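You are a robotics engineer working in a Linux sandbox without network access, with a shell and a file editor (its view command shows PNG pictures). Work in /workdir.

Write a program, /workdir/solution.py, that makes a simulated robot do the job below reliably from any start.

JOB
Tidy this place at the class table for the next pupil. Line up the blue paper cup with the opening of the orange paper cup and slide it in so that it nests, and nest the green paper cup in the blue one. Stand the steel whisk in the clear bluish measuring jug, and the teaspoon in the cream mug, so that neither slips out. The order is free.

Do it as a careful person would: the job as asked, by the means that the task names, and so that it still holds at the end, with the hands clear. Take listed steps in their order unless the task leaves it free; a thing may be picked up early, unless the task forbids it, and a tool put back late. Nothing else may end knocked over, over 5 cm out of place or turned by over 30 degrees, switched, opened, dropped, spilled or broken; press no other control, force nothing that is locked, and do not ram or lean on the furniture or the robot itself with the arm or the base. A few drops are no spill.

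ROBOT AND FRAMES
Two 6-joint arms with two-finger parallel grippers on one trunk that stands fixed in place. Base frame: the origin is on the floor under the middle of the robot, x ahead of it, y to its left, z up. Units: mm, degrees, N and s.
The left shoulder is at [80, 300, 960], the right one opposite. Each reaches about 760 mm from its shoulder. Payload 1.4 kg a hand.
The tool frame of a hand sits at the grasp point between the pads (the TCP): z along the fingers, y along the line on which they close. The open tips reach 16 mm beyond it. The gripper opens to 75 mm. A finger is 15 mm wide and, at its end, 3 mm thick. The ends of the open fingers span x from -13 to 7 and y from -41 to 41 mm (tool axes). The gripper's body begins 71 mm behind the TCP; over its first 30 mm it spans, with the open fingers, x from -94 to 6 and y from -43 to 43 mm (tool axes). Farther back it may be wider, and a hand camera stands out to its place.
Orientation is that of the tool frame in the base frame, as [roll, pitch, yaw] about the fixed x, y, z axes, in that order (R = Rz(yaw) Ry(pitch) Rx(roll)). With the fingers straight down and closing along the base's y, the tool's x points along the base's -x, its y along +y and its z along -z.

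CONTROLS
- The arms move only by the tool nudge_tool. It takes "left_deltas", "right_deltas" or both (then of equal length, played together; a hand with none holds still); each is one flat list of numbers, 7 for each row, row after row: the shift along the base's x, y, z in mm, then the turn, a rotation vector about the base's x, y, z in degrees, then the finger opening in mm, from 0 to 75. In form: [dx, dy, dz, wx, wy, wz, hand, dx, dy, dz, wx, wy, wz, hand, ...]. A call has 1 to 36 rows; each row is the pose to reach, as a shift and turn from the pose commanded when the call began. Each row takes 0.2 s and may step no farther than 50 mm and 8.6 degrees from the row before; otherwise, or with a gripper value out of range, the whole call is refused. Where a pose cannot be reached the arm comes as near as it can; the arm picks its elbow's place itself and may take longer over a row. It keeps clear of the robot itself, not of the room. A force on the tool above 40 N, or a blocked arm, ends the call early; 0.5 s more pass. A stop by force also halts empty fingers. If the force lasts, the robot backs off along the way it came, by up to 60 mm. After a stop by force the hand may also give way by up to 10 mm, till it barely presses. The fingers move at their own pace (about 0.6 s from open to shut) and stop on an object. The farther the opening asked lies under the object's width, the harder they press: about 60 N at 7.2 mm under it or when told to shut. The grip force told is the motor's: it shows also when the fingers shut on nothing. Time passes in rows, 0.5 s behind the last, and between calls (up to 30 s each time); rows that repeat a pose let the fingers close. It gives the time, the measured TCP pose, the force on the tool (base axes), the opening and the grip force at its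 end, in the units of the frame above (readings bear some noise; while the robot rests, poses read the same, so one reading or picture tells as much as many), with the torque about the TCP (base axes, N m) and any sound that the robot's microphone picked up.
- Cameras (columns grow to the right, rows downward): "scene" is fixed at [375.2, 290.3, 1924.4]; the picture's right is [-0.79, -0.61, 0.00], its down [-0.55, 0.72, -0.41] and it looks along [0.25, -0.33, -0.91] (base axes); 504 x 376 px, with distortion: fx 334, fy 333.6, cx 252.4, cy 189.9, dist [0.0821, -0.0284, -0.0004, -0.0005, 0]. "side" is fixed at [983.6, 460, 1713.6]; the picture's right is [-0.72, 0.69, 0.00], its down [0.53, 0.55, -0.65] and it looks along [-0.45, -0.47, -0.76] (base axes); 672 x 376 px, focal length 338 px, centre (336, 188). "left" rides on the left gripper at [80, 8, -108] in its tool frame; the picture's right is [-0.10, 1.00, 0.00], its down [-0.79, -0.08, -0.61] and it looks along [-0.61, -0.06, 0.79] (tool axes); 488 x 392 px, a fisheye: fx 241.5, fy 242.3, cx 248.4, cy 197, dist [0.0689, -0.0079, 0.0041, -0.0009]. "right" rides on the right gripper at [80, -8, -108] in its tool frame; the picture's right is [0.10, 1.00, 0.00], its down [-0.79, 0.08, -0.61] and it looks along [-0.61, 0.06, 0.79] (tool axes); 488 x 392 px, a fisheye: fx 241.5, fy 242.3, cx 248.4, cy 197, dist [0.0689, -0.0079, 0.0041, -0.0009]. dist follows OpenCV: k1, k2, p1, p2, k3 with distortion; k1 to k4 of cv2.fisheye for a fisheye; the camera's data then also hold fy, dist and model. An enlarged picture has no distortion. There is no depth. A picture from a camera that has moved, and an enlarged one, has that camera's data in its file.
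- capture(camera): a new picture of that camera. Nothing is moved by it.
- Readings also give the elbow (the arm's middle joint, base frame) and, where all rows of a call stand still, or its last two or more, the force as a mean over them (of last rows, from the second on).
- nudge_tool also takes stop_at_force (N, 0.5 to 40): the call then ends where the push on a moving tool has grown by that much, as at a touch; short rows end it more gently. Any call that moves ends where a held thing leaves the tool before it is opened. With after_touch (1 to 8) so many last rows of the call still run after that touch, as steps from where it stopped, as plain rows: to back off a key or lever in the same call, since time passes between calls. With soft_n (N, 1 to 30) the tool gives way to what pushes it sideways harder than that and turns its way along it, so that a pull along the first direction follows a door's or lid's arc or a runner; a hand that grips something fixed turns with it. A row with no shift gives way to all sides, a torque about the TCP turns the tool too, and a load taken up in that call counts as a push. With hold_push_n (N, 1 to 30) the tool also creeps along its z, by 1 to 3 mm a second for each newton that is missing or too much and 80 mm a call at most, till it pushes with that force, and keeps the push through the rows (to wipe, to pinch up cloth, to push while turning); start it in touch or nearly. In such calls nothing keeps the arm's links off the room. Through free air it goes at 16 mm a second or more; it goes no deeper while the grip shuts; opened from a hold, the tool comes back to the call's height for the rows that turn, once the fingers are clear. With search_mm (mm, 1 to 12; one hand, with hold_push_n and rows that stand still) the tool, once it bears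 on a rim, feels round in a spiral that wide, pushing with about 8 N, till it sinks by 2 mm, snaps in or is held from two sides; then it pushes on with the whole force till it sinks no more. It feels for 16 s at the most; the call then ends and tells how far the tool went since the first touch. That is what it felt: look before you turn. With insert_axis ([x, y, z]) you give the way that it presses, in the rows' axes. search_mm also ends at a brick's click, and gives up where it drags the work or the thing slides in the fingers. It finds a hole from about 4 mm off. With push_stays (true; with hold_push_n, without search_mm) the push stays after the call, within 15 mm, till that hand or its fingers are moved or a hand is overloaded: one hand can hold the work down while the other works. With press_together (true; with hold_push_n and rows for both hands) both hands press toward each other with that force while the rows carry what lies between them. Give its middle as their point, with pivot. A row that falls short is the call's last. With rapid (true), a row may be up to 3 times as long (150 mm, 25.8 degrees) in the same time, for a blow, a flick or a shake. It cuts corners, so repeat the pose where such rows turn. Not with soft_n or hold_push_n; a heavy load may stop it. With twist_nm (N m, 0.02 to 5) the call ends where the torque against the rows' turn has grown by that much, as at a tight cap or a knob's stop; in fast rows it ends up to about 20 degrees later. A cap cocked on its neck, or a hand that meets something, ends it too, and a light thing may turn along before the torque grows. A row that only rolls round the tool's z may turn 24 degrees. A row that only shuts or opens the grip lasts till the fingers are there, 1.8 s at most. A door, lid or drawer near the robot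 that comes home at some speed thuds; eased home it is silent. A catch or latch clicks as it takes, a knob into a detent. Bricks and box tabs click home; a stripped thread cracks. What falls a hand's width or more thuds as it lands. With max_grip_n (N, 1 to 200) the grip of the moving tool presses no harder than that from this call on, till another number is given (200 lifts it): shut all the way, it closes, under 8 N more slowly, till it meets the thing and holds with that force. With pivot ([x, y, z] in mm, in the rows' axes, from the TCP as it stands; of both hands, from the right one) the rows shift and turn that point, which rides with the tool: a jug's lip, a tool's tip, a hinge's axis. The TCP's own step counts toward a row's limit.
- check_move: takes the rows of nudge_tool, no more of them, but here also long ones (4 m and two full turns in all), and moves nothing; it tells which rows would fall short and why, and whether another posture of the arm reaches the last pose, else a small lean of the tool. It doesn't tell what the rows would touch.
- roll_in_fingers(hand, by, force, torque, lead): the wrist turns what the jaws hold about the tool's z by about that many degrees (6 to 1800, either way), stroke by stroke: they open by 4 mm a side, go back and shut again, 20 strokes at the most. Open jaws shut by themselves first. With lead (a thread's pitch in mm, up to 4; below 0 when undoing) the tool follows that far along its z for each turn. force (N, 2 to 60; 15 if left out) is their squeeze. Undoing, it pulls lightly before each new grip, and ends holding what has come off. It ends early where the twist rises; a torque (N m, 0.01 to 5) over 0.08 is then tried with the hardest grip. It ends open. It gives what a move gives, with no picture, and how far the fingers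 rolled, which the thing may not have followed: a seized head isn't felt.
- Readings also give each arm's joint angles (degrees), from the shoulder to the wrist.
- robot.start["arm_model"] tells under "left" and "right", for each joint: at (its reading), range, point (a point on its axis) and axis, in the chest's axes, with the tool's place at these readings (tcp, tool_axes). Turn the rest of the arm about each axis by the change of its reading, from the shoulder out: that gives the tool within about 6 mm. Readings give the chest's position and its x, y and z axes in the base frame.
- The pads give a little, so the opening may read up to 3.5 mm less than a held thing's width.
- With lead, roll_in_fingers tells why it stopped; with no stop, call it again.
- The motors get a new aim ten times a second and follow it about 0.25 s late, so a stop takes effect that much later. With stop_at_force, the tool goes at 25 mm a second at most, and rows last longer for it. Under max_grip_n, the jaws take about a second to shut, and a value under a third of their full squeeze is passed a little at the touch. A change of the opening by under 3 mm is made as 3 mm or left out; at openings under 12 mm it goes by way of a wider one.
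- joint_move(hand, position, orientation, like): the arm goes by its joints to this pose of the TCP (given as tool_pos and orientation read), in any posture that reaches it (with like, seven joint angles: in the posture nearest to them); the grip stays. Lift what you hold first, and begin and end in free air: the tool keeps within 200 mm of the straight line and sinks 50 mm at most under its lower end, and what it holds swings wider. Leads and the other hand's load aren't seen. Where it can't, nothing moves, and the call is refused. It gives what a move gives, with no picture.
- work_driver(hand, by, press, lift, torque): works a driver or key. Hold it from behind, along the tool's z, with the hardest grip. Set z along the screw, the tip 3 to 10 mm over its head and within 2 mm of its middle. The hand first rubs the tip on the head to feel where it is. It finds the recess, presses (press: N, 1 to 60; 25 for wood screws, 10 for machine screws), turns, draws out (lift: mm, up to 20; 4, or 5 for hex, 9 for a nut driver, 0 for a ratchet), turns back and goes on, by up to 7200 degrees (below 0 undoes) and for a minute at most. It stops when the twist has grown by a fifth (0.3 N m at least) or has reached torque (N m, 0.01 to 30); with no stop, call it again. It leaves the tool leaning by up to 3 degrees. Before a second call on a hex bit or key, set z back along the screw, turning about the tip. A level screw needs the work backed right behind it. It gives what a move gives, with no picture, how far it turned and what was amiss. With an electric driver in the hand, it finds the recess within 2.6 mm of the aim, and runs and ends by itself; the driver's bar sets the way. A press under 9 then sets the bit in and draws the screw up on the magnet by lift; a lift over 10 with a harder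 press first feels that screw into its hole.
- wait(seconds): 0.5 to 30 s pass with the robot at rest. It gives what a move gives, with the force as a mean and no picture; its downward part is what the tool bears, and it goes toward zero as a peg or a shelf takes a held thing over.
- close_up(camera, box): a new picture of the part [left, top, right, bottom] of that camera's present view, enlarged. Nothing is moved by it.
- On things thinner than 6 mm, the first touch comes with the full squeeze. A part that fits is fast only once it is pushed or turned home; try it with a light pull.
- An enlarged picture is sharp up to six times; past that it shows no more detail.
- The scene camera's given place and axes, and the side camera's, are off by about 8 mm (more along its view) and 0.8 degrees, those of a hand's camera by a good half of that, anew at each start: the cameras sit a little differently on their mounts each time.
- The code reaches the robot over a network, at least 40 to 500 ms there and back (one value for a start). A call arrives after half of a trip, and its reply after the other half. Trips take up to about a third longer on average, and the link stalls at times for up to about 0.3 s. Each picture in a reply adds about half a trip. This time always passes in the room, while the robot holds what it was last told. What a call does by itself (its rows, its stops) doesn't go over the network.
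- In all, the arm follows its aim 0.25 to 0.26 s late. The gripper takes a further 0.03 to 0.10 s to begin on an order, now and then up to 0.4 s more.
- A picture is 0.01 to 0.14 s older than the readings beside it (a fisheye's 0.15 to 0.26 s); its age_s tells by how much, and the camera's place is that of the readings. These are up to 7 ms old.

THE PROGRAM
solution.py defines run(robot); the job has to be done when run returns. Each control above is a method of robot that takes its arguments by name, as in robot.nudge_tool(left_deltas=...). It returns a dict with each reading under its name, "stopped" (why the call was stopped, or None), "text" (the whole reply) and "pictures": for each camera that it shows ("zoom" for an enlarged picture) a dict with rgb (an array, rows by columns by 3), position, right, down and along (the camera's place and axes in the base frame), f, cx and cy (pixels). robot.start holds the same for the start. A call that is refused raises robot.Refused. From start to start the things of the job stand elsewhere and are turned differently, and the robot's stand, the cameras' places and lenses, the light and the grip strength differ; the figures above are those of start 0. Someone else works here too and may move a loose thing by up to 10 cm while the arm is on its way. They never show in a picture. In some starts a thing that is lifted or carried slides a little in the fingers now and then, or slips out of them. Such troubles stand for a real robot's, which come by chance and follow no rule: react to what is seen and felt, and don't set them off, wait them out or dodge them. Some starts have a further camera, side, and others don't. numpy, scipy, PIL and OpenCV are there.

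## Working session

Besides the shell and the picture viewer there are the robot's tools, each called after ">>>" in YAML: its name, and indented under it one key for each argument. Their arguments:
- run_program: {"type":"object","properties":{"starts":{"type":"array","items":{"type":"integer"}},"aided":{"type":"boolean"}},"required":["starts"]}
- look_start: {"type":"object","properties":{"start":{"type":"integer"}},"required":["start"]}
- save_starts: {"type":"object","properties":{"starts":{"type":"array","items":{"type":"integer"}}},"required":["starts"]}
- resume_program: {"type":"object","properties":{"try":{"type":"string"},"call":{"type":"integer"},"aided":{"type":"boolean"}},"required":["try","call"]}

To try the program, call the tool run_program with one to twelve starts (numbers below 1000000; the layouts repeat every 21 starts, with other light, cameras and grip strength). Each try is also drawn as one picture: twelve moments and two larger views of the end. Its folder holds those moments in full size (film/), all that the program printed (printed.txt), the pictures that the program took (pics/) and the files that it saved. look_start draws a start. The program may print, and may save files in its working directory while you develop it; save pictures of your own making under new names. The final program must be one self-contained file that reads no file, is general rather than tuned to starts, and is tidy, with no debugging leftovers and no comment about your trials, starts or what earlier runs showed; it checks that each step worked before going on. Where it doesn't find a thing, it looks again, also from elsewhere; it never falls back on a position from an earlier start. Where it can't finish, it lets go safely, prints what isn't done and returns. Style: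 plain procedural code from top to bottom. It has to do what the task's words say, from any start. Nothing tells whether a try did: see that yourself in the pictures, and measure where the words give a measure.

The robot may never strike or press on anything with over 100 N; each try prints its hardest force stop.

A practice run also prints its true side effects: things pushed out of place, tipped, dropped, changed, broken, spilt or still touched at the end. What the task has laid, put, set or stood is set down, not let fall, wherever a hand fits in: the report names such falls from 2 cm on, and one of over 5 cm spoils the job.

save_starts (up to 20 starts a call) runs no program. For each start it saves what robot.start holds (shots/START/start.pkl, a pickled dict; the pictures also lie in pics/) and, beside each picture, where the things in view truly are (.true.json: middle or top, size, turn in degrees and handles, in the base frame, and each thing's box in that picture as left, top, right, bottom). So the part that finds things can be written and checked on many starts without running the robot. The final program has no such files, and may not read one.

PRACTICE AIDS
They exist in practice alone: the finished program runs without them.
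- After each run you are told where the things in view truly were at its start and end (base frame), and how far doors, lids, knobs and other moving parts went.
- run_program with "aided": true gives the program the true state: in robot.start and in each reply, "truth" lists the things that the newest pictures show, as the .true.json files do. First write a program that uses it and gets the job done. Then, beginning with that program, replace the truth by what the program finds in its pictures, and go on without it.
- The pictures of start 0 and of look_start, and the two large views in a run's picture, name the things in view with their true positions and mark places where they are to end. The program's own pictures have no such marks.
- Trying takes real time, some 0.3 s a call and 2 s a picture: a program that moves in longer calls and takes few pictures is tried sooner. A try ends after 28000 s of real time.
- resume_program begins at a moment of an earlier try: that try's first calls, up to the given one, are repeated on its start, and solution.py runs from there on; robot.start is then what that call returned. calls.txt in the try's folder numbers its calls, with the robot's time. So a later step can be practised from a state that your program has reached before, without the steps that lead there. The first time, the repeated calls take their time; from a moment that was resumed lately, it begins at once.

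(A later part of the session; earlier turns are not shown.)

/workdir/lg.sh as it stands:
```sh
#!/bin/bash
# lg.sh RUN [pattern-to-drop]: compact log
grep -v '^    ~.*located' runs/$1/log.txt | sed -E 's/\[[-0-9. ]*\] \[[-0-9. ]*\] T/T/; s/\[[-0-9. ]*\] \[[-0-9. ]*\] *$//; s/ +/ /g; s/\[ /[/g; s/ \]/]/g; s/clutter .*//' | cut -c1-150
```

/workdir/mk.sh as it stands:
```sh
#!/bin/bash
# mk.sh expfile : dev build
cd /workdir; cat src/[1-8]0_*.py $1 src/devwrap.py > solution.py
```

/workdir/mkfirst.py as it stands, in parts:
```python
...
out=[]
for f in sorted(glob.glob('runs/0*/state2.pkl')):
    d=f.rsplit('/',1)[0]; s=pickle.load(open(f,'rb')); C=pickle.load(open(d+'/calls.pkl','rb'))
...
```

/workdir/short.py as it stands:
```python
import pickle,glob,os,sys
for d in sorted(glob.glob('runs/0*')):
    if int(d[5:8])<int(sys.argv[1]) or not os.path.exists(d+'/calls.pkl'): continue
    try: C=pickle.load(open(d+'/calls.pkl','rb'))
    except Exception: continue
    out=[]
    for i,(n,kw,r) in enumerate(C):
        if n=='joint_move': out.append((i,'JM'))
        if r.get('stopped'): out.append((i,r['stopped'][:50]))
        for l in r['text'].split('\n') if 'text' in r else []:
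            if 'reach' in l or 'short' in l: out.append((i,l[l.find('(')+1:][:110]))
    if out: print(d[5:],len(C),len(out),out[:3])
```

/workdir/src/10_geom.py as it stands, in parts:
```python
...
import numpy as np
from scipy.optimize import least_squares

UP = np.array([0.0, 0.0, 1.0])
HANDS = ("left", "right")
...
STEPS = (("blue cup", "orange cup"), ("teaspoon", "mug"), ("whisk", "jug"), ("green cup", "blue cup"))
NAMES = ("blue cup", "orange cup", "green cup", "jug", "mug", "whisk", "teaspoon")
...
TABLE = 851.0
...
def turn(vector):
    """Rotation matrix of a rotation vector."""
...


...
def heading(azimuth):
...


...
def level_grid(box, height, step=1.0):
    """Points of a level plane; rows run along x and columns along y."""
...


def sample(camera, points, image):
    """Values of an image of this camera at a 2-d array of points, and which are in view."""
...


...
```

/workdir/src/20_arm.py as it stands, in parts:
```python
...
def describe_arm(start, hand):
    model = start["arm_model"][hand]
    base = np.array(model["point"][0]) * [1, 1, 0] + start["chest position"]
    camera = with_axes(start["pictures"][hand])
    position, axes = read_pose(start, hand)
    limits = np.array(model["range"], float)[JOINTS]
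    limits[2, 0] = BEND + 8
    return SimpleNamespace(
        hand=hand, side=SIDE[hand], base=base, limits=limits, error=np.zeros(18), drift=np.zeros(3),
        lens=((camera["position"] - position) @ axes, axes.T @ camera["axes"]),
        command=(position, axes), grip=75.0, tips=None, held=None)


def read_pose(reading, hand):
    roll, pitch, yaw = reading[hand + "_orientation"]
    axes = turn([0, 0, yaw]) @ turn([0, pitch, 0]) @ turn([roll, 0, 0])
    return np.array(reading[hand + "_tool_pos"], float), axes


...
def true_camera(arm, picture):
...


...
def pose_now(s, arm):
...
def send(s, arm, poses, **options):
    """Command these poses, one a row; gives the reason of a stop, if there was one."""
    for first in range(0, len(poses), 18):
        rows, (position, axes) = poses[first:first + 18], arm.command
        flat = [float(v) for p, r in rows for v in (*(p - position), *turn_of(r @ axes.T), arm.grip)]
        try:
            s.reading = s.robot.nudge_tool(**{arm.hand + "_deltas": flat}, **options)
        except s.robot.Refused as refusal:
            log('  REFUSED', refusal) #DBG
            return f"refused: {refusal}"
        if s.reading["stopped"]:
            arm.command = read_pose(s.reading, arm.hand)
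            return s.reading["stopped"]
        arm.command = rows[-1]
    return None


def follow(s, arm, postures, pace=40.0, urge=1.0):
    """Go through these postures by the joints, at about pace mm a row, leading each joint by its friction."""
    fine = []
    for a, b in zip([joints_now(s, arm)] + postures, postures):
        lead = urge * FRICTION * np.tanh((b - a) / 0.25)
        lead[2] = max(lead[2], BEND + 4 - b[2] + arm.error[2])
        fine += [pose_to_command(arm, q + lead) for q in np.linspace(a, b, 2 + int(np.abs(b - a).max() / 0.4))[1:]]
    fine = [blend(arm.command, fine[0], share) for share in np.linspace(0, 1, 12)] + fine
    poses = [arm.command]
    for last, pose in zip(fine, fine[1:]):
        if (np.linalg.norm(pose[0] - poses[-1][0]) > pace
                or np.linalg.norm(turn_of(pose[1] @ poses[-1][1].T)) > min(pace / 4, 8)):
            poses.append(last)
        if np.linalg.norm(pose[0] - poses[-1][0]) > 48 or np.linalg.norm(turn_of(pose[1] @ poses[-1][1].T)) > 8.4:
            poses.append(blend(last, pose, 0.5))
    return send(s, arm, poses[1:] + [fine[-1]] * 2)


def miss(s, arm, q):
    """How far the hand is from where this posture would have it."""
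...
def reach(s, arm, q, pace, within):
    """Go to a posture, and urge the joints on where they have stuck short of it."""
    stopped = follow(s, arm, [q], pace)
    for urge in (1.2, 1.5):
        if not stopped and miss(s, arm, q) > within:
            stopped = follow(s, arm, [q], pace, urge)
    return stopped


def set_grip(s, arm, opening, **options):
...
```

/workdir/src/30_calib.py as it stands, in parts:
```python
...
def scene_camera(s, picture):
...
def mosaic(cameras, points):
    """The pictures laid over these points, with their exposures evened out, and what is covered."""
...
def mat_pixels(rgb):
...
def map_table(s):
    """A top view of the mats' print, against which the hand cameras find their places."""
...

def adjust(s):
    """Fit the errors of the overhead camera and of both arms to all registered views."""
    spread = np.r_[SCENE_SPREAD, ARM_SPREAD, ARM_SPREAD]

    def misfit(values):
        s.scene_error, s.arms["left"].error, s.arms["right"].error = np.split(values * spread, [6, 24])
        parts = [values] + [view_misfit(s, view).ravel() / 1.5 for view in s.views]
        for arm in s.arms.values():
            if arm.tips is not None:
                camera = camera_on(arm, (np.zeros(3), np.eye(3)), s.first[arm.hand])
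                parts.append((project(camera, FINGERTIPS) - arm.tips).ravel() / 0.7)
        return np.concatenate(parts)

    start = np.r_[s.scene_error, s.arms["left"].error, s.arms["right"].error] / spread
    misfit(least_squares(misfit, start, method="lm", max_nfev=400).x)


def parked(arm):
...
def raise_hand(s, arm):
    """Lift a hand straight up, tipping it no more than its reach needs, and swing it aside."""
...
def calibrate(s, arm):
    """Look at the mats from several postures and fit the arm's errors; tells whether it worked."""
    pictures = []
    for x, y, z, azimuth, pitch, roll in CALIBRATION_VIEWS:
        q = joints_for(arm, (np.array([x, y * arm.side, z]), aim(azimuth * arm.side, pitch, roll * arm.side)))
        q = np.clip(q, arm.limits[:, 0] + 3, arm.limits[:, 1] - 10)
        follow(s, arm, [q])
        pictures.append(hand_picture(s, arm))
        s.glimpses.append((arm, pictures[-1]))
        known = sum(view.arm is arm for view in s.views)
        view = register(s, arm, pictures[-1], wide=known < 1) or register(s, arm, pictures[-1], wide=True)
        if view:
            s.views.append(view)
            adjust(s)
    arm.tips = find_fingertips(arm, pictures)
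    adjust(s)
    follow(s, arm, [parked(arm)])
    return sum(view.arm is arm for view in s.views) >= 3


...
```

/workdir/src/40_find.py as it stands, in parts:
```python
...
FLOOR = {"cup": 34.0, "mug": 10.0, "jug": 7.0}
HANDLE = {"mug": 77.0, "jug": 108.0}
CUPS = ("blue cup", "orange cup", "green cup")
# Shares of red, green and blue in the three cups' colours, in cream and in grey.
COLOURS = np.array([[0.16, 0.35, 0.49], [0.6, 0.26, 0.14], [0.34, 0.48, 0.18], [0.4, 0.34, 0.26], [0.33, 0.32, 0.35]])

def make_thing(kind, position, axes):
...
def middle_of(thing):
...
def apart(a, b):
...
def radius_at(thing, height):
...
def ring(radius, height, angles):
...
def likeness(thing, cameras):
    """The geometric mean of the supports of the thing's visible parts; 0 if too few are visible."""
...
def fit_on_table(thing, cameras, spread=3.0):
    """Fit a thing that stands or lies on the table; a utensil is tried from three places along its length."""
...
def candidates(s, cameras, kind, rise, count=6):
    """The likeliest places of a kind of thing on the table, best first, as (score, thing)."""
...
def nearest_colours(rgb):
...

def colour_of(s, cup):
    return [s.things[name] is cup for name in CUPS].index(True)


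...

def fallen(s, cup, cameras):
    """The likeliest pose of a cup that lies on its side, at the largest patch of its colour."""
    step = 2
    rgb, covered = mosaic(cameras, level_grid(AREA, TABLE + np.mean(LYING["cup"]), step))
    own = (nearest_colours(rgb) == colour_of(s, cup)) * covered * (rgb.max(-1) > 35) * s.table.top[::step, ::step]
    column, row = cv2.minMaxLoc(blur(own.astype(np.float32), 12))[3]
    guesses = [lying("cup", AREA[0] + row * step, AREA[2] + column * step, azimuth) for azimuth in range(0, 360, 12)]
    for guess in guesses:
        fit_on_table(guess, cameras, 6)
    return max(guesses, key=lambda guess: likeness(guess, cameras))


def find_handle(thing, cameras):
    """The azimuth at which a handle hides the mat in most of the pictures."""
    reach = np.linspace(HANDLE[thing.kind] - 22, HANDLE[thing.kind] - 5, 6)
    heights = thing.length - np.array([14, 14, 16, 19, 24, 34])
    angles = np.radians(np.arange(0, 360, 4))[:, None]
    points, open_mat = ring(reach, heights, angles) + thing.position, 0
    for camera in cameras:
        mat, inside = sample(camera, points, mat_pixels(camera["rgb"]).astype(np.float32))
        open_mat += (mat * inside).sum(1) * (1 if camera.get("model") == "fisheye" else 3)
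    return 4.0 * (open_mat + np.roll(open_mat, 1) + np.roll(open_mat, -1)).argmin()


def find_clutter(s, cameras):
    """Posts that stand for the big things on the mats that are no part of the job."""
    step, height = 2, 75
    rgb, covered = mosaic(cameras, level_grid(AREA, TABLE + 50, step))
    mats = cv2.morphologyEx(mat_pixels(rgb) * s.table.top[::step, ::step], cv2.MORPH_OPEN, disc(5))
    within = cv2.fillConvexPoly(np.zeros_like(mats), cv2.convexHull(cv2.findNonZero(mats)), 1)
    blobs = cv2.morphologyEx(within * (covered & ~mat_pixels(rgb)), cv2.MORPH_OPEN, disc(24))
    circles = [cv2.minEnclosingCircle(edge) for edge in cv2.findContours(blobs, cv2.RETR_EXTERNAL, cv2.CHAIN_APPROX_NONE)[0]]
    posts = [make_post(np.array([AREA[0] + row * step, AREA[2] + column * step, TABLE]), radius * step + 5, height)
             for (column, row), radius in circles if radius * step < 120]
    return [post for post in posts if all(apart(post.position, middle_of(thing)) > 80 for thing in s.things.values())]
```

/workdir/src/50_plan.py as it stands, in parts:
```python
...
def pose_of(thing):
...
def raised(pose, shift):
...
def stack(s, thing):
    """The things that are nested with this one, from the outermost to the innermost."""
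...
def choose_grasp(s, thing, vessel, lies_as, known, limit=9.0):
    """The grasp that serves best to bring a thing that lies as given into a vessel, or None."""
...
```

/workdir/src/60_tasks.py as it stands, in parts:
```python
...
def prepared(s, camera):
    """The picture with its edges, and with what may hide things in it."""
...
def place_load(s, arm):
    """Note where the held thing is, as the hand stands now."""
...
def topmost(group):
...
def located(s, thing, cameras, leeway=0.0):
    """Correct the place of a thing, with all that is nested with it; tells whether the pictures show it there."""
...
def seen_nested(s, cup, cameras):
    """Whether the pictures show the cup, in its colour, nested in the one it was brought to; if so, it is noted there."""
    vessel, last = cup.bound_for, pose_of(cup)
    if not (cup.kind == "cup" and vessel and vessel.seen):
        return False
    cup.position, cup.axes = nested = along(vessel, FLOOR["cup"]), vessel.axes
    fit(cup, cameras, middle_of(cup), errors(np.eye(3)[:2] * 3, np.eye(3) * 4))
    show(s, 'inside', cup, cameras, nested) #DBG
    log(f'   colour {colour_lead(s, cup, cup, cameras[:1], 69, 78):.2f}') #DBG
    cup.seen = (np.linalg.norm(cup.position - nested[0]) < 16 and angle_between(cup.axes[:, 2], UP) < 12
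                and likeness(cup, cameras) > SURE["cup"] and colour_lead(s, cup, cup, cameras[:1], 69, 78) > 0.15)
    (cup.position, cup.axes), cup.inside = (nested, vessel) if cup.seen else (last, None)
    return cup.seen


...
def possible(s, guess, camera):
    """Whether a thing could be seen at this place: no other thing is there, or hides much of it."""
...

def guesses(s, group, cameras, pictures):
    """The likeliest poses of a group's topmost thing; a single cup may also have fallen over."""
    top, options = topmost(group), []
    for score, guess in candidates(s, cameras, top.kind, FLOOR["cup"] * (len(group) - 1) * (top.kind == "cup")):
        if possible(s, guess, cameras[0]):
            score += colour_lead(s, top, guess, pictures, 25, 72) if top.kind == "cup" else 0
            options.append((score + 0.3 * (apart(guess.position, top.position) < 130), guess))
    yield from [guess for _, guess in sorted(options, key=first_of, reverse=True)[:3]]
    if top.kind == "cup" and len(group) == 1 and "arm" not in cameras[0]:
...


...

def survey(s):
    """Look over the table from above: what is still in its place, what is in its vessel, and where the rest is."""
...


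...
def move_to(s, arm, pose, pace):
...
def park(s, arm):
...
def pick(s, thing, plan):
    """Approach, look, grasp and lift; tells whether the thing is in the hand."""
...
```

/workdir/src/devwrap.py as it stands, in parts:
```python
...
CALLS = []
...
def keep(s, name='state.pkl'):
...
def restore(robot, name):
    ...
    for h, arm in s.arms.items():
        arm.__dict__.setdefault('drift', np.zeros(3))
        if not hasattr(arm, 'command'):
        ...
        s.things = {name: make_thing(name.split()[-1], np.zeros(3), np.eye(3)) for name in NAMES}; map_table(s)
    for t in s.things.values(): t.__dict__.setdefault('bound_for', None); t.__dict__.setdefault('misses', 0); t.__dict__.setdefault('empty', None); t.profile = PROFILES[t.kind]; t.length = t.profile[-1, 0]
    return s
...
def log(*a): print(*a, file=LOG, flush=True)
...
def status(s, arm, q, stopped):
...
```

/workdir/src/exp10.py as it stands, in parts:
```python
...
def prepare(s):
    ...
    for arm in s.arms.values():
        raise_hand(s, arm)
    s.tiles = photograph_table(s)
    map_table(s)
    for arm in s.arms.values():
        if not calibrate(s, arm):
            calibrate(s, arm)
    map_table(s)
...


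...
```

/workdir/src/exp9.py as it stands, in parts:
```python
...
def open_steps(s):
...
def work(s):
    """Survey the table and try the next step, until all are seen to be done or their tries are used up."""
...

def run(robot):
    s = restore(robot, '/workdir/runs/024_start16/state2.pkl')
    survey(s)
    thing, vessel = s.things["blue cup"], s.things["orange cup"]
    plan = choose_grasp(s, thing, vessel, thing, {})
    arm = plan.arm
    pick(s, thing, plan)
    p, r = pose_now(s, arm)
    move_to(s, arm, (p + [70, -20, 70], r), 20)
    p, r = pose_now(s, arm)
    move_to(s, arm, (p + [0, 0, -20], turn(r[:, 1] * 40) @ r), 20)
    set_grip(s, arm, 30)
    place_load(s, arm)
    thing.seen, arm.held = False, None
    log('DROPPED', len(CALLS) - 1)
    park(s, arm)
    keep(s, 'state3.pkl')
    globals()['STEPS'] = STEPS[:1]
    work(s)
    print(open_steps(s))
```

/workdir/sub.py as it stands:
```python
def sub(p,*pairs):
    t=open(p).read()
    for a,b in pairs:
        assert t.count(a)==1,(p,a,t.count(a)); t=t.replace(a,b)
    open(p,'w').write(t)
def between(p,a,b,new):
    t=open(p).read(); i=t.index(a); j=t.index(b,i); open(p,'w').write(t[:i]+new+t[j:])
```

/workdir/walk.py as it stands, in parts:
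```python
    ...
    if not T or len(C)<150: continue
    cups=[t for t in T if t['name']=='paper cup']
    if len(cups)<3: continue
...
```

```bash
cd /workdir; export OMP_NUM_THREADS=1; python - <<'E'
from sub import *
between('src/40_find.py','def colour_of(','def fallen(','''def colour_of(s, vessel):
    return [s.things[name] is vessel for name in COLOURED].index(True)


def colour_shares(place, cameras, low, high):
    """The share of each colour on the wall of a vessel at this place, between two heights."""
    seen = [np.zeros((0, 3))]
    for camera in cameras:
        eye = (camera["position"] - place.position) @ place.axes
        height, angle = np.meshgrid(np.linspace(low, high, 8), np.arctan2(eye[1], eye[0]) + np.linspace(-0.6, 0.6, 8))
        wall = ring(radius_at(place, height), height, angle) @ place.axes.T + place.position
        rgb, inside = sample(camera, wall, camera["rgb"])
        seen.append(rgb[inside & (rgb.max(-1) > 35)])
    colours = nearest_colours(np.concatenate(seen))
    return np.bincount(colours, minlength=len(COLOURS)) / max(len(colours), 1)


def colour_lead(s, cup, shares):
    """By how much the cup's own colour leads those of the other cups and of the mug."""
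    return shares[colour_of(s, cup)] - np.delete(shares[:4], colour_of(s, cup)).max()


def coloured_like(s, vessel, place, cameras):
    """Whether this place shows the pale top of a cup or mug, and under it no other cup's colour."""
    top, wall = colour_shares(place, cameras, place.length - 16, place.length - 3), colour_shares(place, cameras, 25, 72)
    return top[:3].sum() < 0.6 and wall[:3].max() < wall[colour_of(s, vessel)] + 0.35


''')
sub('src/40_find.py',('''CUPS = ("blue cup", "orange cup", "green cup")
# Shares of red, green and blue in the three cups' colours, in cream and in grey.
''','''# Shares of red, green and blue in the colours of these things, and in grey.
COLOURED = ("blue cup", "orange cup", "green cup", "mug")
'''))
sub('src/60_tasks.py',
('''    log(f'   colour {colour_lead(s, cup, cup, cameras[:1], 69, 78):.2f}') #DBG
''','''    lead = colour_lead(s, cup, colour_shares(cup, cameras[:1], 69, 78))
    log(f'   colour {lead:.2f}') #DBG
'''),
('''colour_lead(s, cup, cup, cameras[:1], 69, 78) > 0.15)''','''lead > 0.15)'''),
('''    for score, guess in candidates(s, cameras, top.kind, FLOOR["cup"] * (len(group) - 1) * (top.kind == "cup")):
        if possible(s, guess, cameras[0]):
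            score += colour_lead(s, top, guess, pictures, 25, 72) if top.kind == "cup" else 0
''','''    rise = FLOOR["cup"] * (len(group) - 1) * (top.kind == "cup")
    for score, guess in candidates(s, cameras, top.kind, rise):
        base = make_thing(top.kind, *raised(pose_of(guess), -UP * rise))
        if possible(s, guess, cameras[0]) and (top.kind not in ("cup", "mug") or coloured_like(s, group[0], base, cameras)):
            score += colour_lead(s, group[0], colour_shares(base, pictures, 25, 72)) if top.kind == "cup" else 0
'''))
sub('src/20_arm.py',
('''        if s.reading["stopped"]:
            arm.command = read_pose(s.reading, arm.hand)
            return s.reading["stopped"]
        arm.command = rows[-1]
''','''        fell_short = s.reading["stopped"] or "out of reach" in s.reading["text"]
        arm.command = read_pose(s.reading, arm.hand) if fell_short else rows[-1]
        if s.reading["stopped"]:
            return s.reading["stopped"]
'''),
('''            stopped = follow(s, arm, [q], pace, urge)
    return stopped
''','''            stopped = follow(s, arm, [q], pace, urge)
    return stopped or ("fell short" if miss(s, arm, q) > 12 else None)
'''))
E
grep -n "CUPS" src/[1-9]0_*.py; cat > ecol.py <<'E'
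from elooks import *
np.set_printoptions(precision=2)
rows={}
for f in sorted(glob.glob('runs/0*/state2.pkl')):
    d=f.rsplit('/',1)[0]; s=pickle.load(open(f,'rb')); C=pickle.load(open(d+'/calls.pkl','rb')); T=C[0][2].get('truth')
    if not T: continue
    for arm in s.arms.values(): arm.__dict__.setdefault('drift',np.zeros(3))
    s.things={name: make_thing(name.split()[-1], np.zeros(3), np.eye(3)) for name in NAMES}
    above=[prepared(s,scene_camera(s,t)) for t in s.tiles]
    hands=[true_camera(v.arm,v.picture) for v in s.views]
    cups=[t for t in T if t['name']=='paper cup']; mug=[t for t in T if t['name']=='mug']
    for name,t in zip(COLOURED,cups+mug):
        c=np.array(t['centre'])-(19*heading(t['yaw']) if name=='mug' else 0); th=make_thing(name.split()[-1],[c[0]-4,c[1],TABLE],np.eye(3)); fit_on_table(th,above,6)
        own=COLOURED.index(name)
        for tag,cams in [('above',above)]+[('hand',[h]) for h in hands]:
            top,wall=colour_shares(th,cams,th.length-16,th.length-3),colour_shares(th,cams,25,72)
            if wall.sum()>0: rows.setdefault((tag,name),[]).append((top[:3].sum(),wall[:3].max()-wall[own],wall[own]))
for k,v in sorted(rows.items()):
    v=np.array(v); print(k,len(v),'top',np.percentile(v[:,0],[50,90,100]),'rival',np.percentile(v[:,1],[50,90,100]),'own',np.percentile(v[:,2],[0,10,50]))
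E
python ecol.py
```

```text
('above', 'blue cup') 26 top [0.   0.   0.06] rival [0.   0.   0.17] own [0.   0.   0.03]
('above', 'green cup') 26 top [0. 0. 0.] rival [0.  0.  0.1] own [0.   0.   0.53]
('above', 'mug') 26 top [0. 0. 0.] rival [-1.   -1.   -0.69] own [0.85 1.   1.  ]
('above', 'orange cup') 26 top [0.   0.09 0.11] rival [0. 0. 0.] own [0.   0.   0.66]
('hand', 'blue cup') 177 top [0.   0.   0.73] rival [0.   0.   0.67] own [0.   0.02 0.78]
('hand', 'green cup') 253 top [0. 0. 1.] rival [0.   0.   0.91] own [0.   0.   0.81]
('hand', 'mug') 306 top [0.   0.22 0.91] rival [-1.   -0.56  0.12] own [0.   0.67 1.  ]
('hand', 'orange cup') 293 top [0.   0.   0.77] rival [0. 0. 0.] own [0.  0.7 1. ]
```

```bash
cd /workdir; export OMP_NUM_THREADS=1; python - <<'E'
from sub import *
between('src/40_find.py','def colour_lead(','def fallen(','''def colour_lead(s, vessel, shares):
    """By how much its own colour leads those of the other cups and the mug."""
    return shares[colour_of(s, vessel)] - np.delete(shares[:4], colour_of(s, vessel)).max()


def pale_top(place, cameras):
    return colour_shares(place, cameras, place.length - 16, place.length - 3)[:3].sum() < 0.6


def colour_score(s, vessel, place, cameras):
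    """How far the colours at this place speak for this cup or mug; earlier pictures count where they show one there."""
    wall = colour_shares(place, cameras, 25, 72)
    if not pale_top(place, cameras) or wall[:3].max() > wall[colour_of(s, vessel)] + 0.35:
        return -np.inf
    earlier = [camera for camera in s.glimpses if pale_top(place, [camera])]
    return colour_lead(s, vessel, colour_shares(place, cameras + earlier, 25, 72))


''')
between('src/60_tasks.py','def guesses(','def survey(','''def guesses(s, group, cameras):
    """The likeliest poses of a group's topmost thing; a single cup may also have fallen over."""
    top, options = topmost(group), []
    rise = FLOOR["cup"] * (len(group) - 1) * (top.kind == "cup")
    for score, guess in candidates(s, cameras, top.kind, rise):
        if top.kind in ("cup", "mug"):
            score += colour_score(s, group[0], make_thing(top.kind, *raised(pose_of(guess), -UP * rise)), cameras)
        if score > -np.inf and possible(s, guess, cameras[0]):
            options.append((score + 0.3 * (apart(guess.position, top.position) < 130), guess))
    yield from [guess for _, guess in sorted(options, key=first_of, reverse=True)[:3]]
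    if top.kind == "cup" and len(group) == 1 and "arm" not in cameras[0]:
        yield from [guess for guess in [fallen(s, top, cameras)] if possible(s, guess, cameras[0])]


def find(s, thing, cameras):
    """Search the table for a thing, with all that is in it; tells whether it was found."""
    group = stack(s, thing)
    top, last = topmost(group), [pose_of(member) for member in group]
    start = top.position
    for guess in guesses(s, group, cameras):
        for member, (position, _) in zip(group, last):
            member.position, member.seen = position + guess.position - start, True
        top.axes = guess.axes
        if located(s, thing, cameras):
            if thing.kind in HANDLE:
                thing.handle = find_handle(thing, cameras + s.glimpses)
            thing.bound_for = None
            return True
        for member, pose in zip(group, last):
            (member.position, member.axes), member.seen = pose, False
    return False


''')
sub('src/30_calib.py',('''        s.glimpses.append((arm, pictures[-1]))
''',''),
('''    adjust(s)
    follow(s, arm, [parked(arm)])
''','''    adjust(s)
    s.glimpses += [true_camera(arm, picture) for picture in pictures]
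    follow(s, arm, [parked(arm)])
'''))
sub('src/devwrap.py',('''    for t in s.things.values(): t.__dict__''','''    s.glimpses = [true_camera(*g) if isinstance(g, tuple) else g for g in s.glimpses]
    for t in s.things.values(): t.__dict__'''))
E
cat replay.py | head -40
```

```text
"""replay.py RUN [file]: run the try's own solution.py (or another file) against its recorded replies; post-mortem in `ns`."""
import pickle,sys,os,types
class End(Exception): pass
def replay(run,file=None,patch=None):
    C=pickle.load(open(f'/workdir/runs/{run}/calls.pkl','rb')); i=[0]
    def make(name):
        def f(**kw):
            i[0]+=1
            if i[0]>=len(C) or C[i[0]][0]!=name: raise End(f'call {i[0]} {name} vs {C[i[0]][0] if i[0]<len(C) else None}')
            return C[i[0]][2]
        return f
    robot=types.SimpleNamespace(start=C[0][2],Refused=RuntimeError,**{n:make(n) for n in ('nudge_tool','capture','close_up','wait','check_move','joint_move')})
    ns={}; file=file or f'/workdir/runs/{run}/solution.py'
    exec(compile(open(file).read(),file,'exec'),ns)
    if patch: patch(ns)
    os.makedirs('/workdir/v/replay',exist_ok=True); os.chdir('/workdir/v/replay')
    frames=[]
    try: ns['_run'](ns['_wrap'](robot))
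    except Exception as e:
        print('ended:',repr(e)); tb=e.__traceback__
        while tb: frames.append((tb.tb_frame.f_code.co_name,tb.tb_frame.f_locals)); tb=tb.tb_next
    os.chdir('/workdir')
    return ns,dict(frames)
if __name__=='__main__': replay(*sys.argv[1:])
```

```bash
cd /workdir; export OMP_NUM_THREADS=1; cat > efind.py <<'E'
from elooks import *
log=show=lambda *a: None
files=sorted(glob.glob('runs/0*/state2.pkl'))[int(sys.argv[1])::2]
for f in files:
    d=f.rsplit('/',1)[0]; s=pickle.load(open(f,'rb')); C=pickle.load(open(d+'/calls.pkl','rb')); T=C[0][2].get('truth')
    if not T: continue
    for arm in s.arms.values(): arm.__dict__.setdefault('drift',np.zeros(3))
    s.glimpses=[true_camera(*g) if isinstance(g,tuple) else g for g in getattr(s,'glimpses',[(v.arm,v.picture) for v in s.views])]
    s.things={name: make_thing(name.split()[-1], np.zeros(3), np.eye(3)) for name in NAMES}; map_table(s)
    above=[prepared(s,scene_camera(s,t)) for t in s.tiles]
    cups=[t for t in T if t['name']=='paper cup']; tr=dict(zip(COLOURED,cups)); tr.update({t['name'].split()[-1]:t for t in T if t['name'].split()[-1] in NAMES})
    out=[]
    for name,th in s.things.items():
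        ok=find(s,th,above); t=tr[name]; c=np.array(t['centre'])-{'mug':19,'jug':15}.get(name,0)*heading(t['yaw'])
        out.append(f"{name[:2]} {'' if ok else 'NOT '}{apart(c,middle_of(th)):.0f} L{likeness(th,above):.2f}"+(f" h{(th.handle-t['yaw']+180)%360-180:.0f}" if name in HANDLE else ''))
    print(d[5:],'|'.join(out),flush=True)
E
(python efind.py 0 > v/o1.txt 2>&1 & python efind.py 1 > v/o2.txt 2>&1; wait); sort v/o1.txt v/o2.txt
```

```text
006_start0 bl 2 L1.48|or 2 L1.27|gr 2 L1.28|ju 1 L1.18 h1|mu 4 L1.35 h1|wh 2 L1.04|te 3 L1.25
006_start10 bl 1 L1.34|or 1 L1.28|gr 2 L1.33|ju 2 L1.13 h-1|mu 1 L1.14 h0|wh 3 L1.13|te 1 L1.27
006_start15 bl 3 L1.50|or 4 L1.48|gr 3 L1.50|ju 4 L1.41 h0|mu 3 L1.30 h2|wh 6 L1.09|te 3 L1.06
006_start19 bl 5 L1.42|or 4 L1.50|gr 3 L1.27|ju 4 L1.24 h-2|mu 3 L1.30 h2|wh 4 L1.17|te 3 L1.10
006_start3 bl 5 L1.48|or 7 L1.49|gr 10 L1.27|ju 5 L1.28 h2|mu 8 L1.30 h0|wh 4 L1.03|te 7 L1.05
006_start5 bl 13 L1.44|or 12 L1.42|gr 13 L1.50|ju 11 L1.17 h1|mu 12 L1.18 h-3|wh 14 L1.01|te 12 L0.95
006_start6 bl 6 L1.34|or 5 L1.26|gr 6 L1.33|ju 4 L1.23 h-1|mu 4 L1.19 h0|wh 3 L1.13|te 5 L1.14
006_start8 bl 3 L1.18|or 2 L1.26|gr 2 L1.34|ju 2 L1.36 h1|mu 3 L1.12 h0|wh 4 L1.01|te 2 L1.33
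017_start1 bl 6 L1.37|or 9 L1.37|gr 8 L1.32|ju 12 L1.07 h-1|mu 11 L1.29 h0|wh 12 L1.06|te 9 L1.23
017_start5 bl 12 L1.44|or 12 L1.41|gr 12 L1.50|ju 12 L1.16 h1|mu 12 L1.18 h-3|wh 14 L0.99|te 12 L0.94
020_start12 bl 8 L1.49|or 8 L1.47|gr 9 L1.44|ju 8 L1.11 h-1|mu 8 L1.21 h2|wh 4 L0.82|te 6 L1.18
020_start19 bl 5 L1.42|or 4 L1.50|gr 3 L1.27|ju 4 L1.24 h2|mu 3 L1.30 h2|wh 4 L1.17|te 3 L1.10
020_start2 bl 5 L1.32|or 6 L1.36|gr 5 L1.30|ju 6 L1.40 h0|mu 5 L1.22 h-1|wh 6 L1.24|te 4 L1.22
020_start4 bl 6 L1.43|or 7 L1.50|gr 7 L1.50|ju 6 L1.34 h-1|mu 8 L1.30 h0|wh 8 L1.22|te 7 L1.19
020_start8 bl 4 L1.16|or 2 L1.26|gr 3 L1.32|ju 1 L1.34 h1|mu 3 L1.09 h0|wh 4 L1.01|te 2 L1.33
020_start9 bl 1 L1.48|or 5 L1.26|gr 4 L1.38|ju 7 L1.16 h1|mu 5 L1.18 h-1|wh 4 L1.08|te 5 L1.13
021_start12 bl 10 L1.49|or 8 L1.49|gr 10 L1.44|ju 7 L1.09 h-1|mu 7 L1.21 h2|wh 5 L0.92|te 7 L1.18
021_start16 bl 7 L1.31|or 6 L1.43|gr 4 L1.50|ju 7 L1.01 h-4|mu 6 L1.30 h0|wh 7 L0.90|te 5 L1.08
021_start23 bl 3 L1.49|or 5 L1.48|gr 3 L1.50|ju 5 L1.29 h88|mu 6 L1.21 h-1|wh 4 L1.05|te 3 L1.19
021_start24 bl 2 L1.49|or 3 L1.18|gr 4 L1.33|ju 4 L1.24 h2|mu 4 L1.27 h0|wh 2 L1.06|te 2 L0.97
021_start36 bl 6 L1.36|or 4 L1.22|gr 6 L1.33|ju 3 L1.28 h-168|mu 5 L1.26 h-2|wh 1 L1.16|te 4 L1.17
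021_start40 bl 6 L1.23|or 6 L1.36|gr 8 L1.24|ju 7 L1.25 h-2|mu 6 L1.29 h2|wh 7 L1.07|te 7 L1.23
024_start12 bl 9 L1.49|or 7 L1.49|gr 10 L1.44|ju 7 L1.09 h-1|mu 7 L1.21 h2|wh 5 L0.94|te 6 L1.18
024_start16 bl 8 L1.35|or 5 L1.48|gr 3 L1.49|ju 7 L1.01 h-4|mu 6 L1.29 h0|wh 12 L0.87|te 5 L1.08
024_start23 bl 3 L1.49|or 4 L1.47|gr 4 L1.50|ju 4 L1.29 h88|mu 6 L1.21 h-1|wh 4 L1.05|te 3 L1.19
024_start40 bl 7 L1.23|or 7 L1.36|gr 10 L1.23|ju 8 L1.25 h-2|mu 7 L1.29 h-2|wh 8 L1.07|te 9 L1.23
```

```bash
cd /workdir; export OMP_NUM_THREADS=1; cat > vhandle.py <<'E'
from elooks import *
log=show=lambda *a: None
ims=[]
for d in ('runs/024_start23','runs/021_start36'):
    s=pickle.load(open(d+'/state2.pkl','rb')); C=pickle.load(open(d+'/calls.pkl','rb')); T=C[0][2].get('truth')
    for arm in s.arms.values(): arm.__dict__.setdefault('drift',np.zeros(3))
    s.glimpses=[true_camera(*g) for g in s.glimpses]
    s.things={name: make_thing(name.split()[-1], np.zeros(3), np.eye(3)) for name in NAMES}; map_table(s)
    above=[prepared(s,scene_camera(s,t)) for t in s.tiles]; th=s.things['jug']; find(s,th,above)
    rgb,_=mosaic(above,level_grid((-150,150,-150,150),125,0.7)+th.position)
    ims+=[rgb.clip(0,255).astype(np.uint8)[...,::-1],np.dstack([mat_pixels(rgb).astype(np.uint8)*255]*3)]
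    print(d,th.handle,[t['yaw'] for t in T if 'jug' in t['name']])
cv2.imwrite('v/a.jpg',np.hstack(ims))
E
python vhandle.py
```

```text
runs/024_start23 304.0 [-144.0]
runs/021_start36 16.0 [-176.0]
```

View /workdir/v/a.jpg

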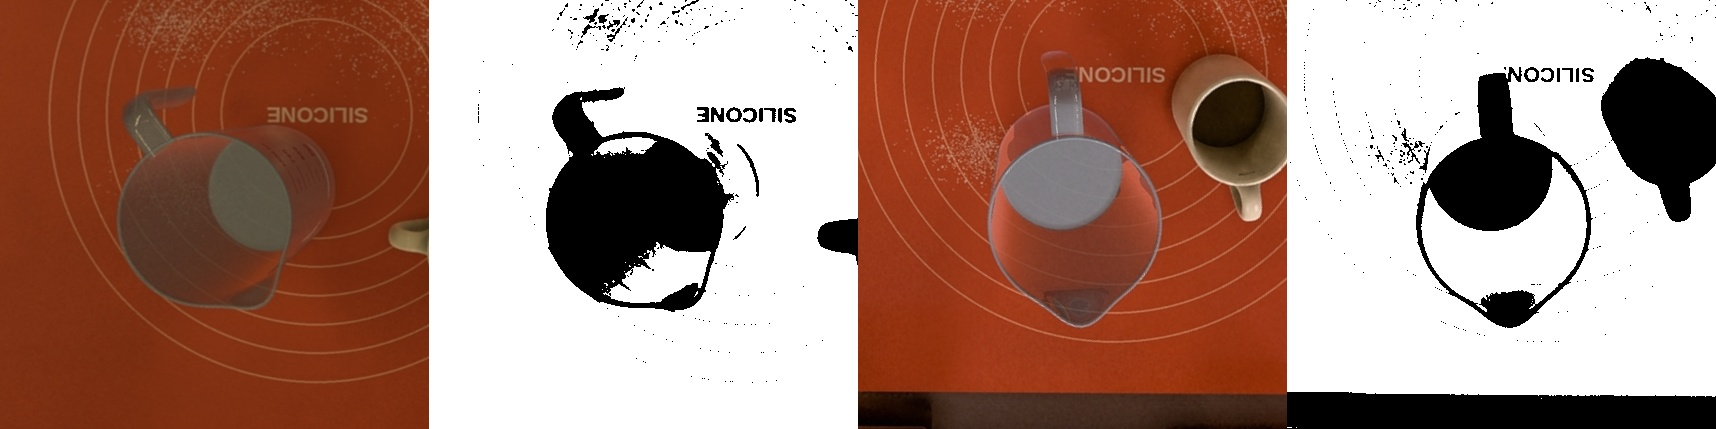

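```bash
cd /workdir; export OMP_NUM_THREADS=1; cat > ehandle.py <<'E'
from elooks import *
log=show=lambda *a: None
V={}
def variant(thing,cameras,r0,r1,hs,w):
    reach = np.linspace(thing.profile[-1,1]+r0, HANDLE[thing.kind] - r1, 6)
    heights = thing.length - np.array(hs)
    angles = np.radians(np.arange(0, 360, 4))[:, None]
    points, open_mat = ring(reach, heights, angles) + thing.position, 0
    for camera in cameras:
        mat, inside = sample(camera, points, mat_pixels(camera["rgb"]).astype(np.float32))
        open_mat += (mat * inside).sum(1) * (1 if camera.get("model") == "fisheye" else w)
    return 4.0 * (open_mat + np.roll(open_mat, 1) + np.roll(open_mat, -1)).argmin()
for f in sorted(glob.glob('runs/0*/state2.pkl')):
    d=f.rsplit('/',1)[0]; s=pickle.load(open(f,'rb')); C=pickle.load(open(d+'/calls.pkl','rb')); T=C[0][2].get('truth')
    if not T: continue
    for arm in s.arms.values(): arm.__dict__.setdefault('drift',np.zeros(3))
    s.glimpses=[true_camera(*g) if isinstance(g,tuple) else g for g in getattr(s,'glimpses',[(v.arm,v.picture) for v in s.views])]
    s.things={name: make_thing(name.split()[-1], np.zeros(3), np.eye(3)) for name in NAMES}
    above=[prepared(s,scene_camera(s,t)) for t in s.tiles]
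    for k in HANDLE:
        t=[t for t in T if t['name'].endswith(k)][0]; c=np.array(t['centre'])-{'mug':19,'jug':15}[k]*heading(t['yaw'])
        th=make_thing(k,[c[0]-4,c[1],TABLE],np.eye(3)); fit_on_table(th,above,6)
        for v in [(8,16,(14,)*6,3),(8,16,(14,)*6,10),(8,16,(14,)*6,1000),(12,12,(14,14,14,14,16,19),3),(12,12,(14,14,14,14,16,19),10)]:
            V.setdefault((k,v),[]).append(int((variant(th,above+s.glimpses,*v)-t['yaw']+180)%360-180))
for k,v in sorted(V.items()): print(k,sorted(np.abs(v).tolist())[-5:])
E
python ehandle.py
```

```text
('jug', (8, 16, (14, 14, 14, 14, 14, 14), 3)) [2, 2, 2, 4, 4]
('jug', (8, 16, (14, 14, 14, 14, 14, 14), 10)) [2, 2, 2, 4, 4]
('jug', (8, 16, (14, 14, 14, 14, 14, 14), 1000)) [2, 2, 2, 4, 4]
('jug', (12, 12, (14, 14, 14, 14, 16, 19), 3)) [2, 2, 2, 4, 4]
('jug', (12, 12, (14, 14, 14, 14, 16, 19), 10)) [2, 2, 2, 4, 4]
('mug', (8, 16, (14, 14, 14, 14, 14, 14), 3)) [3, 3, 4, 4, 5]
('mug', (8, 16, (14, 14, 14, 14, 14, 14), 10)) [3, 3, 4, 4, 5]
('mug', (8, 16, (14, 14, 14, 14, 14, 14), 1000)) [3, 3, 4, 4, 5]
('mug', (12, 12, (14, 14, 14, 14, 16, 19), 3)) [3, 3, 4, 4, 5]
('mug', (12, 12, (14, 14, 14, 14, 16, 19), 10)) [3, 3, 4, 4, 5]
```

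```bash
cd /workdir; export OMP_NUM_THREADS=1; python - <<'E'
from sub import *
between('src/40_find.py','def find_handle(','def find_clutter(','''def find_handle(thing, cameras):
    """The azimuth at which a handle hides the mat in most of the pictures; overhead ones count most."""
    radii, angles = np.linspace(thing.profile[-1, 1] + 8, HANDLE[thing.kind] - 16, 6), np.radians(np.arange(0, 360, 4))
    points, open_mat = ring(radii, thing.length - 14, angles[:, None]) + thing.position, 0
    for camera in cameras:
        mat, inside = sample(camera, points, mat_pixels(camera["rgb"]).astype(np.float32))
        open_mat += (mat * inside).sum(1) * (1 if "arm" in camera else 6)
    return 4.0 * (open_mat + np.roll(open_mat, 1) + np.roll(open_mat, -1)).argmin()


''')
src=open('/workdir/src/90_run.py').read()
head=src[:src.index('def run(robot):')]
open('/workdir/src/exp9.py','w').write(head+'''def run(robot):
    s = restore(robot, '/workdir/runs/024_start16/state2.pkl')
    survey(s)
    thing, vessel = s.things["blue cup"], s.things["orange cup"]
    plan = choose_grasp(s, thing, vessel, thing, {})
    arm = plan.arm
    pick(s, thing, plan)
    p, r = pose_now(s, arm)
    move_to(s, arm, (p + [70, -20, 70], r), 20)
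    p, r = pose_now(s, arm)
    move_to(s, arm, (p + [0, 0, -20], turn(r[:, 1] * 40) @ r), 20)
    set_grip(s, arm, 30)
    place_load(s, arm)
    thing.seen, arm.held = False, None
    log('DROPPED', len(CALLS) - 1)
    park(s, arm)
    keep(s, 'state3.pkl')
    globals()['STEPS'] = STEPS[:1]
    globals()['TRIES'] = 4
    work(s)
    print(open_steps(s))
''')
E
./mk.sh src/exp9.py
```

```text
(no output)
```

>>> resume_program:
  try: "runs/024_start16"
  call: 52
  aided: true

```text
start 16: the program ran to its end; ended at 292 s after 129 calls; force stops 0; side effects: none; picture: runs/027_start16/film.png
truly, at the start (base frame, mm): paper cup middle [385.0, 175.0, 901.0], turned 32.0 degrees; paper cup middle [602.0, 99.0, 902.0], turned 176.0 degrees; paper cup middle [690.0, 380.0, 902.0], turned -34.0 degrees; whisk middle [471.0, -265.0, 877.0], turned 72.0 degrees; measuring jug middle [654.0, -353.0, 924.0], turned -56.0 degrees; teaspoon middle [551.0, -35.0, 858.0], turned 171.0 degrees; mug middle [710.0, -29.0, 899.0], turned -40.0 degrees; baking mat middle [655.0, -155.0, 851.0], its own corners [[405.0, 185.0, 851.0], [405.0, -495.0, 851.0], [905.0, -495.0, 851.0], [905.0, 185.0, 851.0]], 100% lying open; lidded tub middle [660.0, 540.0, 884.0], turned -164.0 degrees; lidded tub lid middle [660.0, 540.0, 916.0], turned -164.0 degrees; baking mat middle [650.0, 553.0, 851.0], its own corners [[400.0, 898.0, 851.0], [400.0, 208.0, 851.0], [900.0, 208.0, 851.0], [900.0, 898.0, 851.0]], 100% lying open
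truly, at the end (base frame, mm): paper cup middle [441.0, 140.0, 902.0], turned 19.0 degrees; paper cup middle [602.0, 99.0, 902.0], turned 176.0 degrees; paper cup middle [690.0, 380.0, 902.0], turned -34.0 degrees; whisk middle [471.0, -265.0, 877.0], turned 72.0 degrees; measuring jug middle [654.0, -353.0, 924.0], turned -56.0 degrees; teaspoon middle [551.0, -35.0, 858.0], turned 171.0 degrees; mug middle [710.0, -29.0, 899.0], turned -40.0 degrees
[('blue cup', 'orange cup')]
```

```bash
cd /workdir; ./lg.sh 027_start16 | tail -n +8 | cut -c1-125; export OMP_NUM_THREADS=1; python short.py 27
```

```text
DROPPED 31
kept state3.pkl after call 33
SURVEY c45 unseen [] 
PLAN cup 0.0 left None
 [4] c49 located cup mv [0.4 0.6 0.] 0.0d L1.36 T[6 0 1] z902 t0/0 D [0.4 -0.1 -0.5]
 c52 t186 err [-11.9 9.4 -8.1] 0.7 F [-2.3 2.5 -0.7] w 40.3 0.0 fell short
ROUND ('blue cup', 'orange cup') 3 c 54
SURVEY c66 unseen [] 
PLAN cup 0.0 left None
 [5] c70 located cup mv [0.4 0.6 0.] 0.0d L1.36 T[6 0 1] z902 t0/0 D [0.2 -0.4 -0.3]
 c73 t217 err [-12.3 9.3 -7.5] 0.8 F [-2.8 2.3 -2.] w 40.3 0.0 fell short
ROUND ('blue cup', 'orange cup') 2 c 75
SURVEY c87 unseen [] 
PLAN cup 0.0 left None
 [6] c91 located cup mv [0.3 0.5 0.] 0.0d L1.36 T[6 0 1] z902 t0/0 D [0.1 0.1 -0.4]
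 c94 t247 err [-11.8 9.5 -8.2] 0.6 F [-2.9 3. -1.2] w 40.3 0.1 fell short
ROUND ('blue cup', 'orange cup') 1 c 96
SURVEY c108 unseen [] 
PLAN cup 0.0 left None
 [7] c112 located cup mv [0.5 0.6 0.] 0.0d L1.35 T[5 0 1] z902 t0/0 D [0.2 -0.1 -0.7]
 c115 t278 err [-12.4 9.9 -9.7] 1.0 F [-2.6 1.4 -1.] w 40.3 0.0 fell short
ROUND ('blue cup', 'orange cup') 0 c 117
SURVEY c129 unseen [] 
027_start16 130 2 [(30, 'row 9: joint 4 at its end (1 is at the shoulder); short by 4.0 mm and 4.0 degrees)'), (31, "row 1: the arm can't take that pose from this posture; short by 0.0 mm and 4.0 degrees)")]
```

```bash
cd /workdir; export OMP_NUM_THREADS=1; python - <<'E'
from sub import *
sub('src/10_geom.py',('from scipy.optimize import least_squares\n','from scipy.optimize import least_squares\nfrom scipy.spatial.transform import Rotation\n'))
sub('src/20_arm.py',
('''command=(position, axes), grip=75.0,''','''command=(position, axes), astray=False, grip=75.0,'''),
('''    roll, pitch, yaw = reading[hand + "_orientation"]
    axes = turn([0, 0, yaw]) @ turn([0, pitch, 0]) @ turn([roll, 0, 0])
''','''    axes = Rotation.from_euler("xyz", reading[hand + "_orientation"], degrees=True).as_matrix()
'''),
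('''        fell_short = s.reading["stopped"] or "out of reach" in s.reading["text"]
        arm.command = read_pose(s.reading, arm.hand) if fell_short else rows[-1]
''','''        arm.command = rows[-1]
        if s.reading["stopped"] or "out of reach" in s.reading["text"]:
            arm.command, arm.astray = read_pose(s.reading, arm.hand), True
'''),
('''def follow(s, arm''','''def renew_command(s, arm):
    """After a move that ended early the commanded pose is only roughly known; set it anew, in free air."""
    position, axes = arm.command
    try:
        s.reading = s.robot.joint_move(hand=arm.hand, position=position.tolist(), like=list(s.reading[arm.hand + "_joint angles"]),
                                       orientation=Rotation.from_matrix(axes).as_euler("xyz", degrees=True).tolist())
        arm.astray = False
    except s.robot.Refused as refusal:
        print(f"The {arm.hand} arm's pose could not be set anew: {refusal}")


def follow(s, arm'''))
sub('src/60_tasks.py',('''        raise_hand(s, arm)


def still''','''        raise_hand(s, arm)
    if arm.astray:
        renew_command(s, arm)


def still'''))
sub('src/devwrap.py',("arm.__dict__.setdefault('drift', np.zeros(3))","arm.__dict__.setdefault('drift', np.zeros(3)); arm.__dict__.setdefault('astray', False)"))
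src=open('/workdir/src/90_run.py').read()
head=src[:src.index('def run(robot):')]
open('/workdir/src/exp10.py','w').write(head+'''def run(robot):
    s = restore(robot, '/workdir/runs/025_start16/state3.pkl')
    arm = s.arms['left']
    status(s, arm, parked(arm), 'before')
    arm.astray = True
    park(s, arm)
    status(s, arm, parked(arm), 'after'); log(s.reading['text'])
    globals()['STEPS'] = STEPS[:1]
    globals()['TRIES'] = 4
    work(s)
    print(open_steps(s))
''')
E
./mk.sh src/exp10.py
```

```text
(no output)
```

>>> resume_program:
  try: "runs/025_start16"
  call: 84
  aided: true

```text
start 16: the program ran to its end; ended at 315 s after 93 calls; force stops 0; side effects: none; picture: runs/028_start16/film.png
truly, at the start (base frame, mm): paper cup middle [385.0, 175.0, 901.0], turned 32.0 degrees; paper cup middle [602.0, 99.0, 902.0], turned 176.0 degrees; paper cup middle [690.0, 380.0, 902.0], turned -34.0 degrees; whisk middle [471.0, -265.0, 877.0], turned 72.0 degrees; measuring jug middle [654.0, -353.0, 924.0], turned -56.0 degrees; teaspoon middle [551.0, -35.0, 858.0], turned 171.0 degrees; mug middle [710.0, -29.0, 899.0], turned -40.0 degrees; baking mat middle [655.0, -155.0, 851.0], its own corners [[405.0, 185.0, 851.0], [405.0, -495.0, 851.0], [905.0, -495.0, 851.0], [905.0, 185.0, 851.0]], 100% lying open; lidded tub middle [660.0, 540.0, 884.0], turned -164.0 degrees; lidded tub lid middle [660.0, 540.0, 916.0], turned -164.0 degrees; baking mat middle [650.0, 553.0, 851.0], its own corners [[400.0, 898.0, 851.0], [400.0, 208.0, 851.0], [900.0, 208.0, 851.0], [900.0, 898.0, 851.0]], 100% lying open
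truly, at the end (base frame, mm): paper cup middle [606.0, 97.0, 936.0], turned 71.0 degrees; paper cup middle [606.0, 97.0, 902.0], turned -176.0 degrees; paper cup middle [690.0, 380.0, 902.0], turned -34.0 degrees; whisk middle [471.0, -265.0, 877.0], turned 72.0 degrees; measuring jug middle [654.0, -353.0, 924.0], turned -56.0 degrees; teaspoon middle [551.0, -35.0, 858.0], turned 171.0 degrees; mug middle [710.0, -29.0, 899.0], turned -40.0 degrees
[]
```

```bash
cd /workdir; ./lg.sh 028_start16 | cut -c1-125 | grep -v '^right_\|^chest'
```

```text
 c1 t160 err [4.2 -2.8 0.4] 8.2 F [1.9 1.3 3.] w 29.6 0.1 before
 c2 t161 err [-1.6 -4.6 -1.2] 0.5 F [-1.4 -2.5 -4.9] w 29.6 0.0 after
time_s: 160.9
left_tool_pos: [193.7, 549.7, 1146.1]
left_orientation: [-179.7, 39.1, -118.2]
left_ft_force: [-1.4, -2.5, -4.9]
left_wrist_torque: [0.07, -0.08, 0.03]
left_grip_width: 29.6
left_gripper_force: 0.0
left_joint angles: [-62.1, -13.5, 0.0, 82.6, 71.8, 89.5, -0.2]
left_elbow: [39.9, 262.8, 1217.0]
SURVEY c14 unseen [] 
PLAN cup None ('0.3 left', array([408.8, 150.2, 883.7]))
 [1] c18 located cup mv [0.2 -0.3 0.] 0.1d L1.21 T[5 0 -1] z884 t83/82 D [1.1 0. 0.7]
 c19 t199 err [-0.1 -0.5 -0.2] 0.3 F [0.4 -1. 1.8] w 75.1 0.0 
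 [2] c22 located cup mv [-0.2 0.3 0.] 0.0d L1.26 T[5 0 -1] z884 t83/82 D [0.2 -1.9 0.7]
 c23 t203 err [0.5 0.7 -0.2] 0.4 F [-0.3 -1. 1.5] w 75.1 0.2 
 c24 t206 err [-0.9 1.9 -4.1] 0.4 F [-2.6 0.4 0.1] w 56.0 7.3 closed
 [3] c28 held cup mv [-0.4 -1.4 0.7] 1.2d L0.79 T[5 5 -3] z914 t83/82 D [-0.2 -2. 0.7]
 c30 t217 err [-0.3 1.9 -4.1] 0.2 F [-0.3 -0.1 1.8] w 54.8 9.5 down
ROUND ('blue cup', 'orange cup') 3 c 35
SURVEY c47 unseen [] 
PLAN cup 0.0 left None
 [4] c51 located cup mv [-0.1 0.1 0.] 0.4d L1.33 T[5 0 0] z885 t84/82 D [1.2 1.3 -2.]
 c52 t261 err [-0.2 -0. -2.2] 0.4 F [1.8 1.2 -1.7] w 38.9 0.1 
 [5] c55 located cup mv [0.1 0. 0.] 0.1d L1.32 T[5 0 0] z885 t84/82 D [1.1 1.6 -2.8]
 c56 t266 err [-0.3 -0.1 -0.6] 0.4 F [3.5 2.3 -1.3] w 38.9 0.0 
 c57 t269 err [0.2 -0.3 0.8] 0.2 F [4. 1.8 -0.2] w 6.1 36.0 closed
 [6] c61 held cup mv [3.9 -3.3 0.4] 4.4d L1.27 T[6 0 -1] z911 t84/83 D [0.7 1. -2.5]
 [7] c67 held cup mv [2.2 1.5 -0.9] 0.5d L1.29 T[4 2 0] z1022 t1/0 D [1.8 0.5 -0.2]
 [8] c67 located cup mv [0.1 -1. 0.] 0.0d L1.41 T[5 2 1] z902 t0/0 D [1.5 -0.7 -1.1]
 way 0.0
 c70 t292 err [-0.3 0.4 -3.5] 0.4 F [6.3 -2.3 1.2] w 5.8 16.2 
 [9] c73 held cup mv [2.3 0.1 -0.7] 1.8d L1.23 T[6 1 0] z942 t3/2 D [2.6 -0.1 -1.1]
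 [10] c73 located cup mv [2.7 -2.6 0.] 0.0d L1.33 T[6 3 1] z902 t1/0 D [0.2 -1.5 -2.4]
 lowered [-2.5 0.8 39.4]
 [11] c79 inside cup mv [2.3 0.6 -2.4] 0.6d L1.28 T[4 2 3] z936 t0/1 D [0.2 -1.5 -2.4]
 colour 0.67
ROUND ('blue cup', 'orange cup') 2 c 81
SURVEY c93 unseen [] 
```

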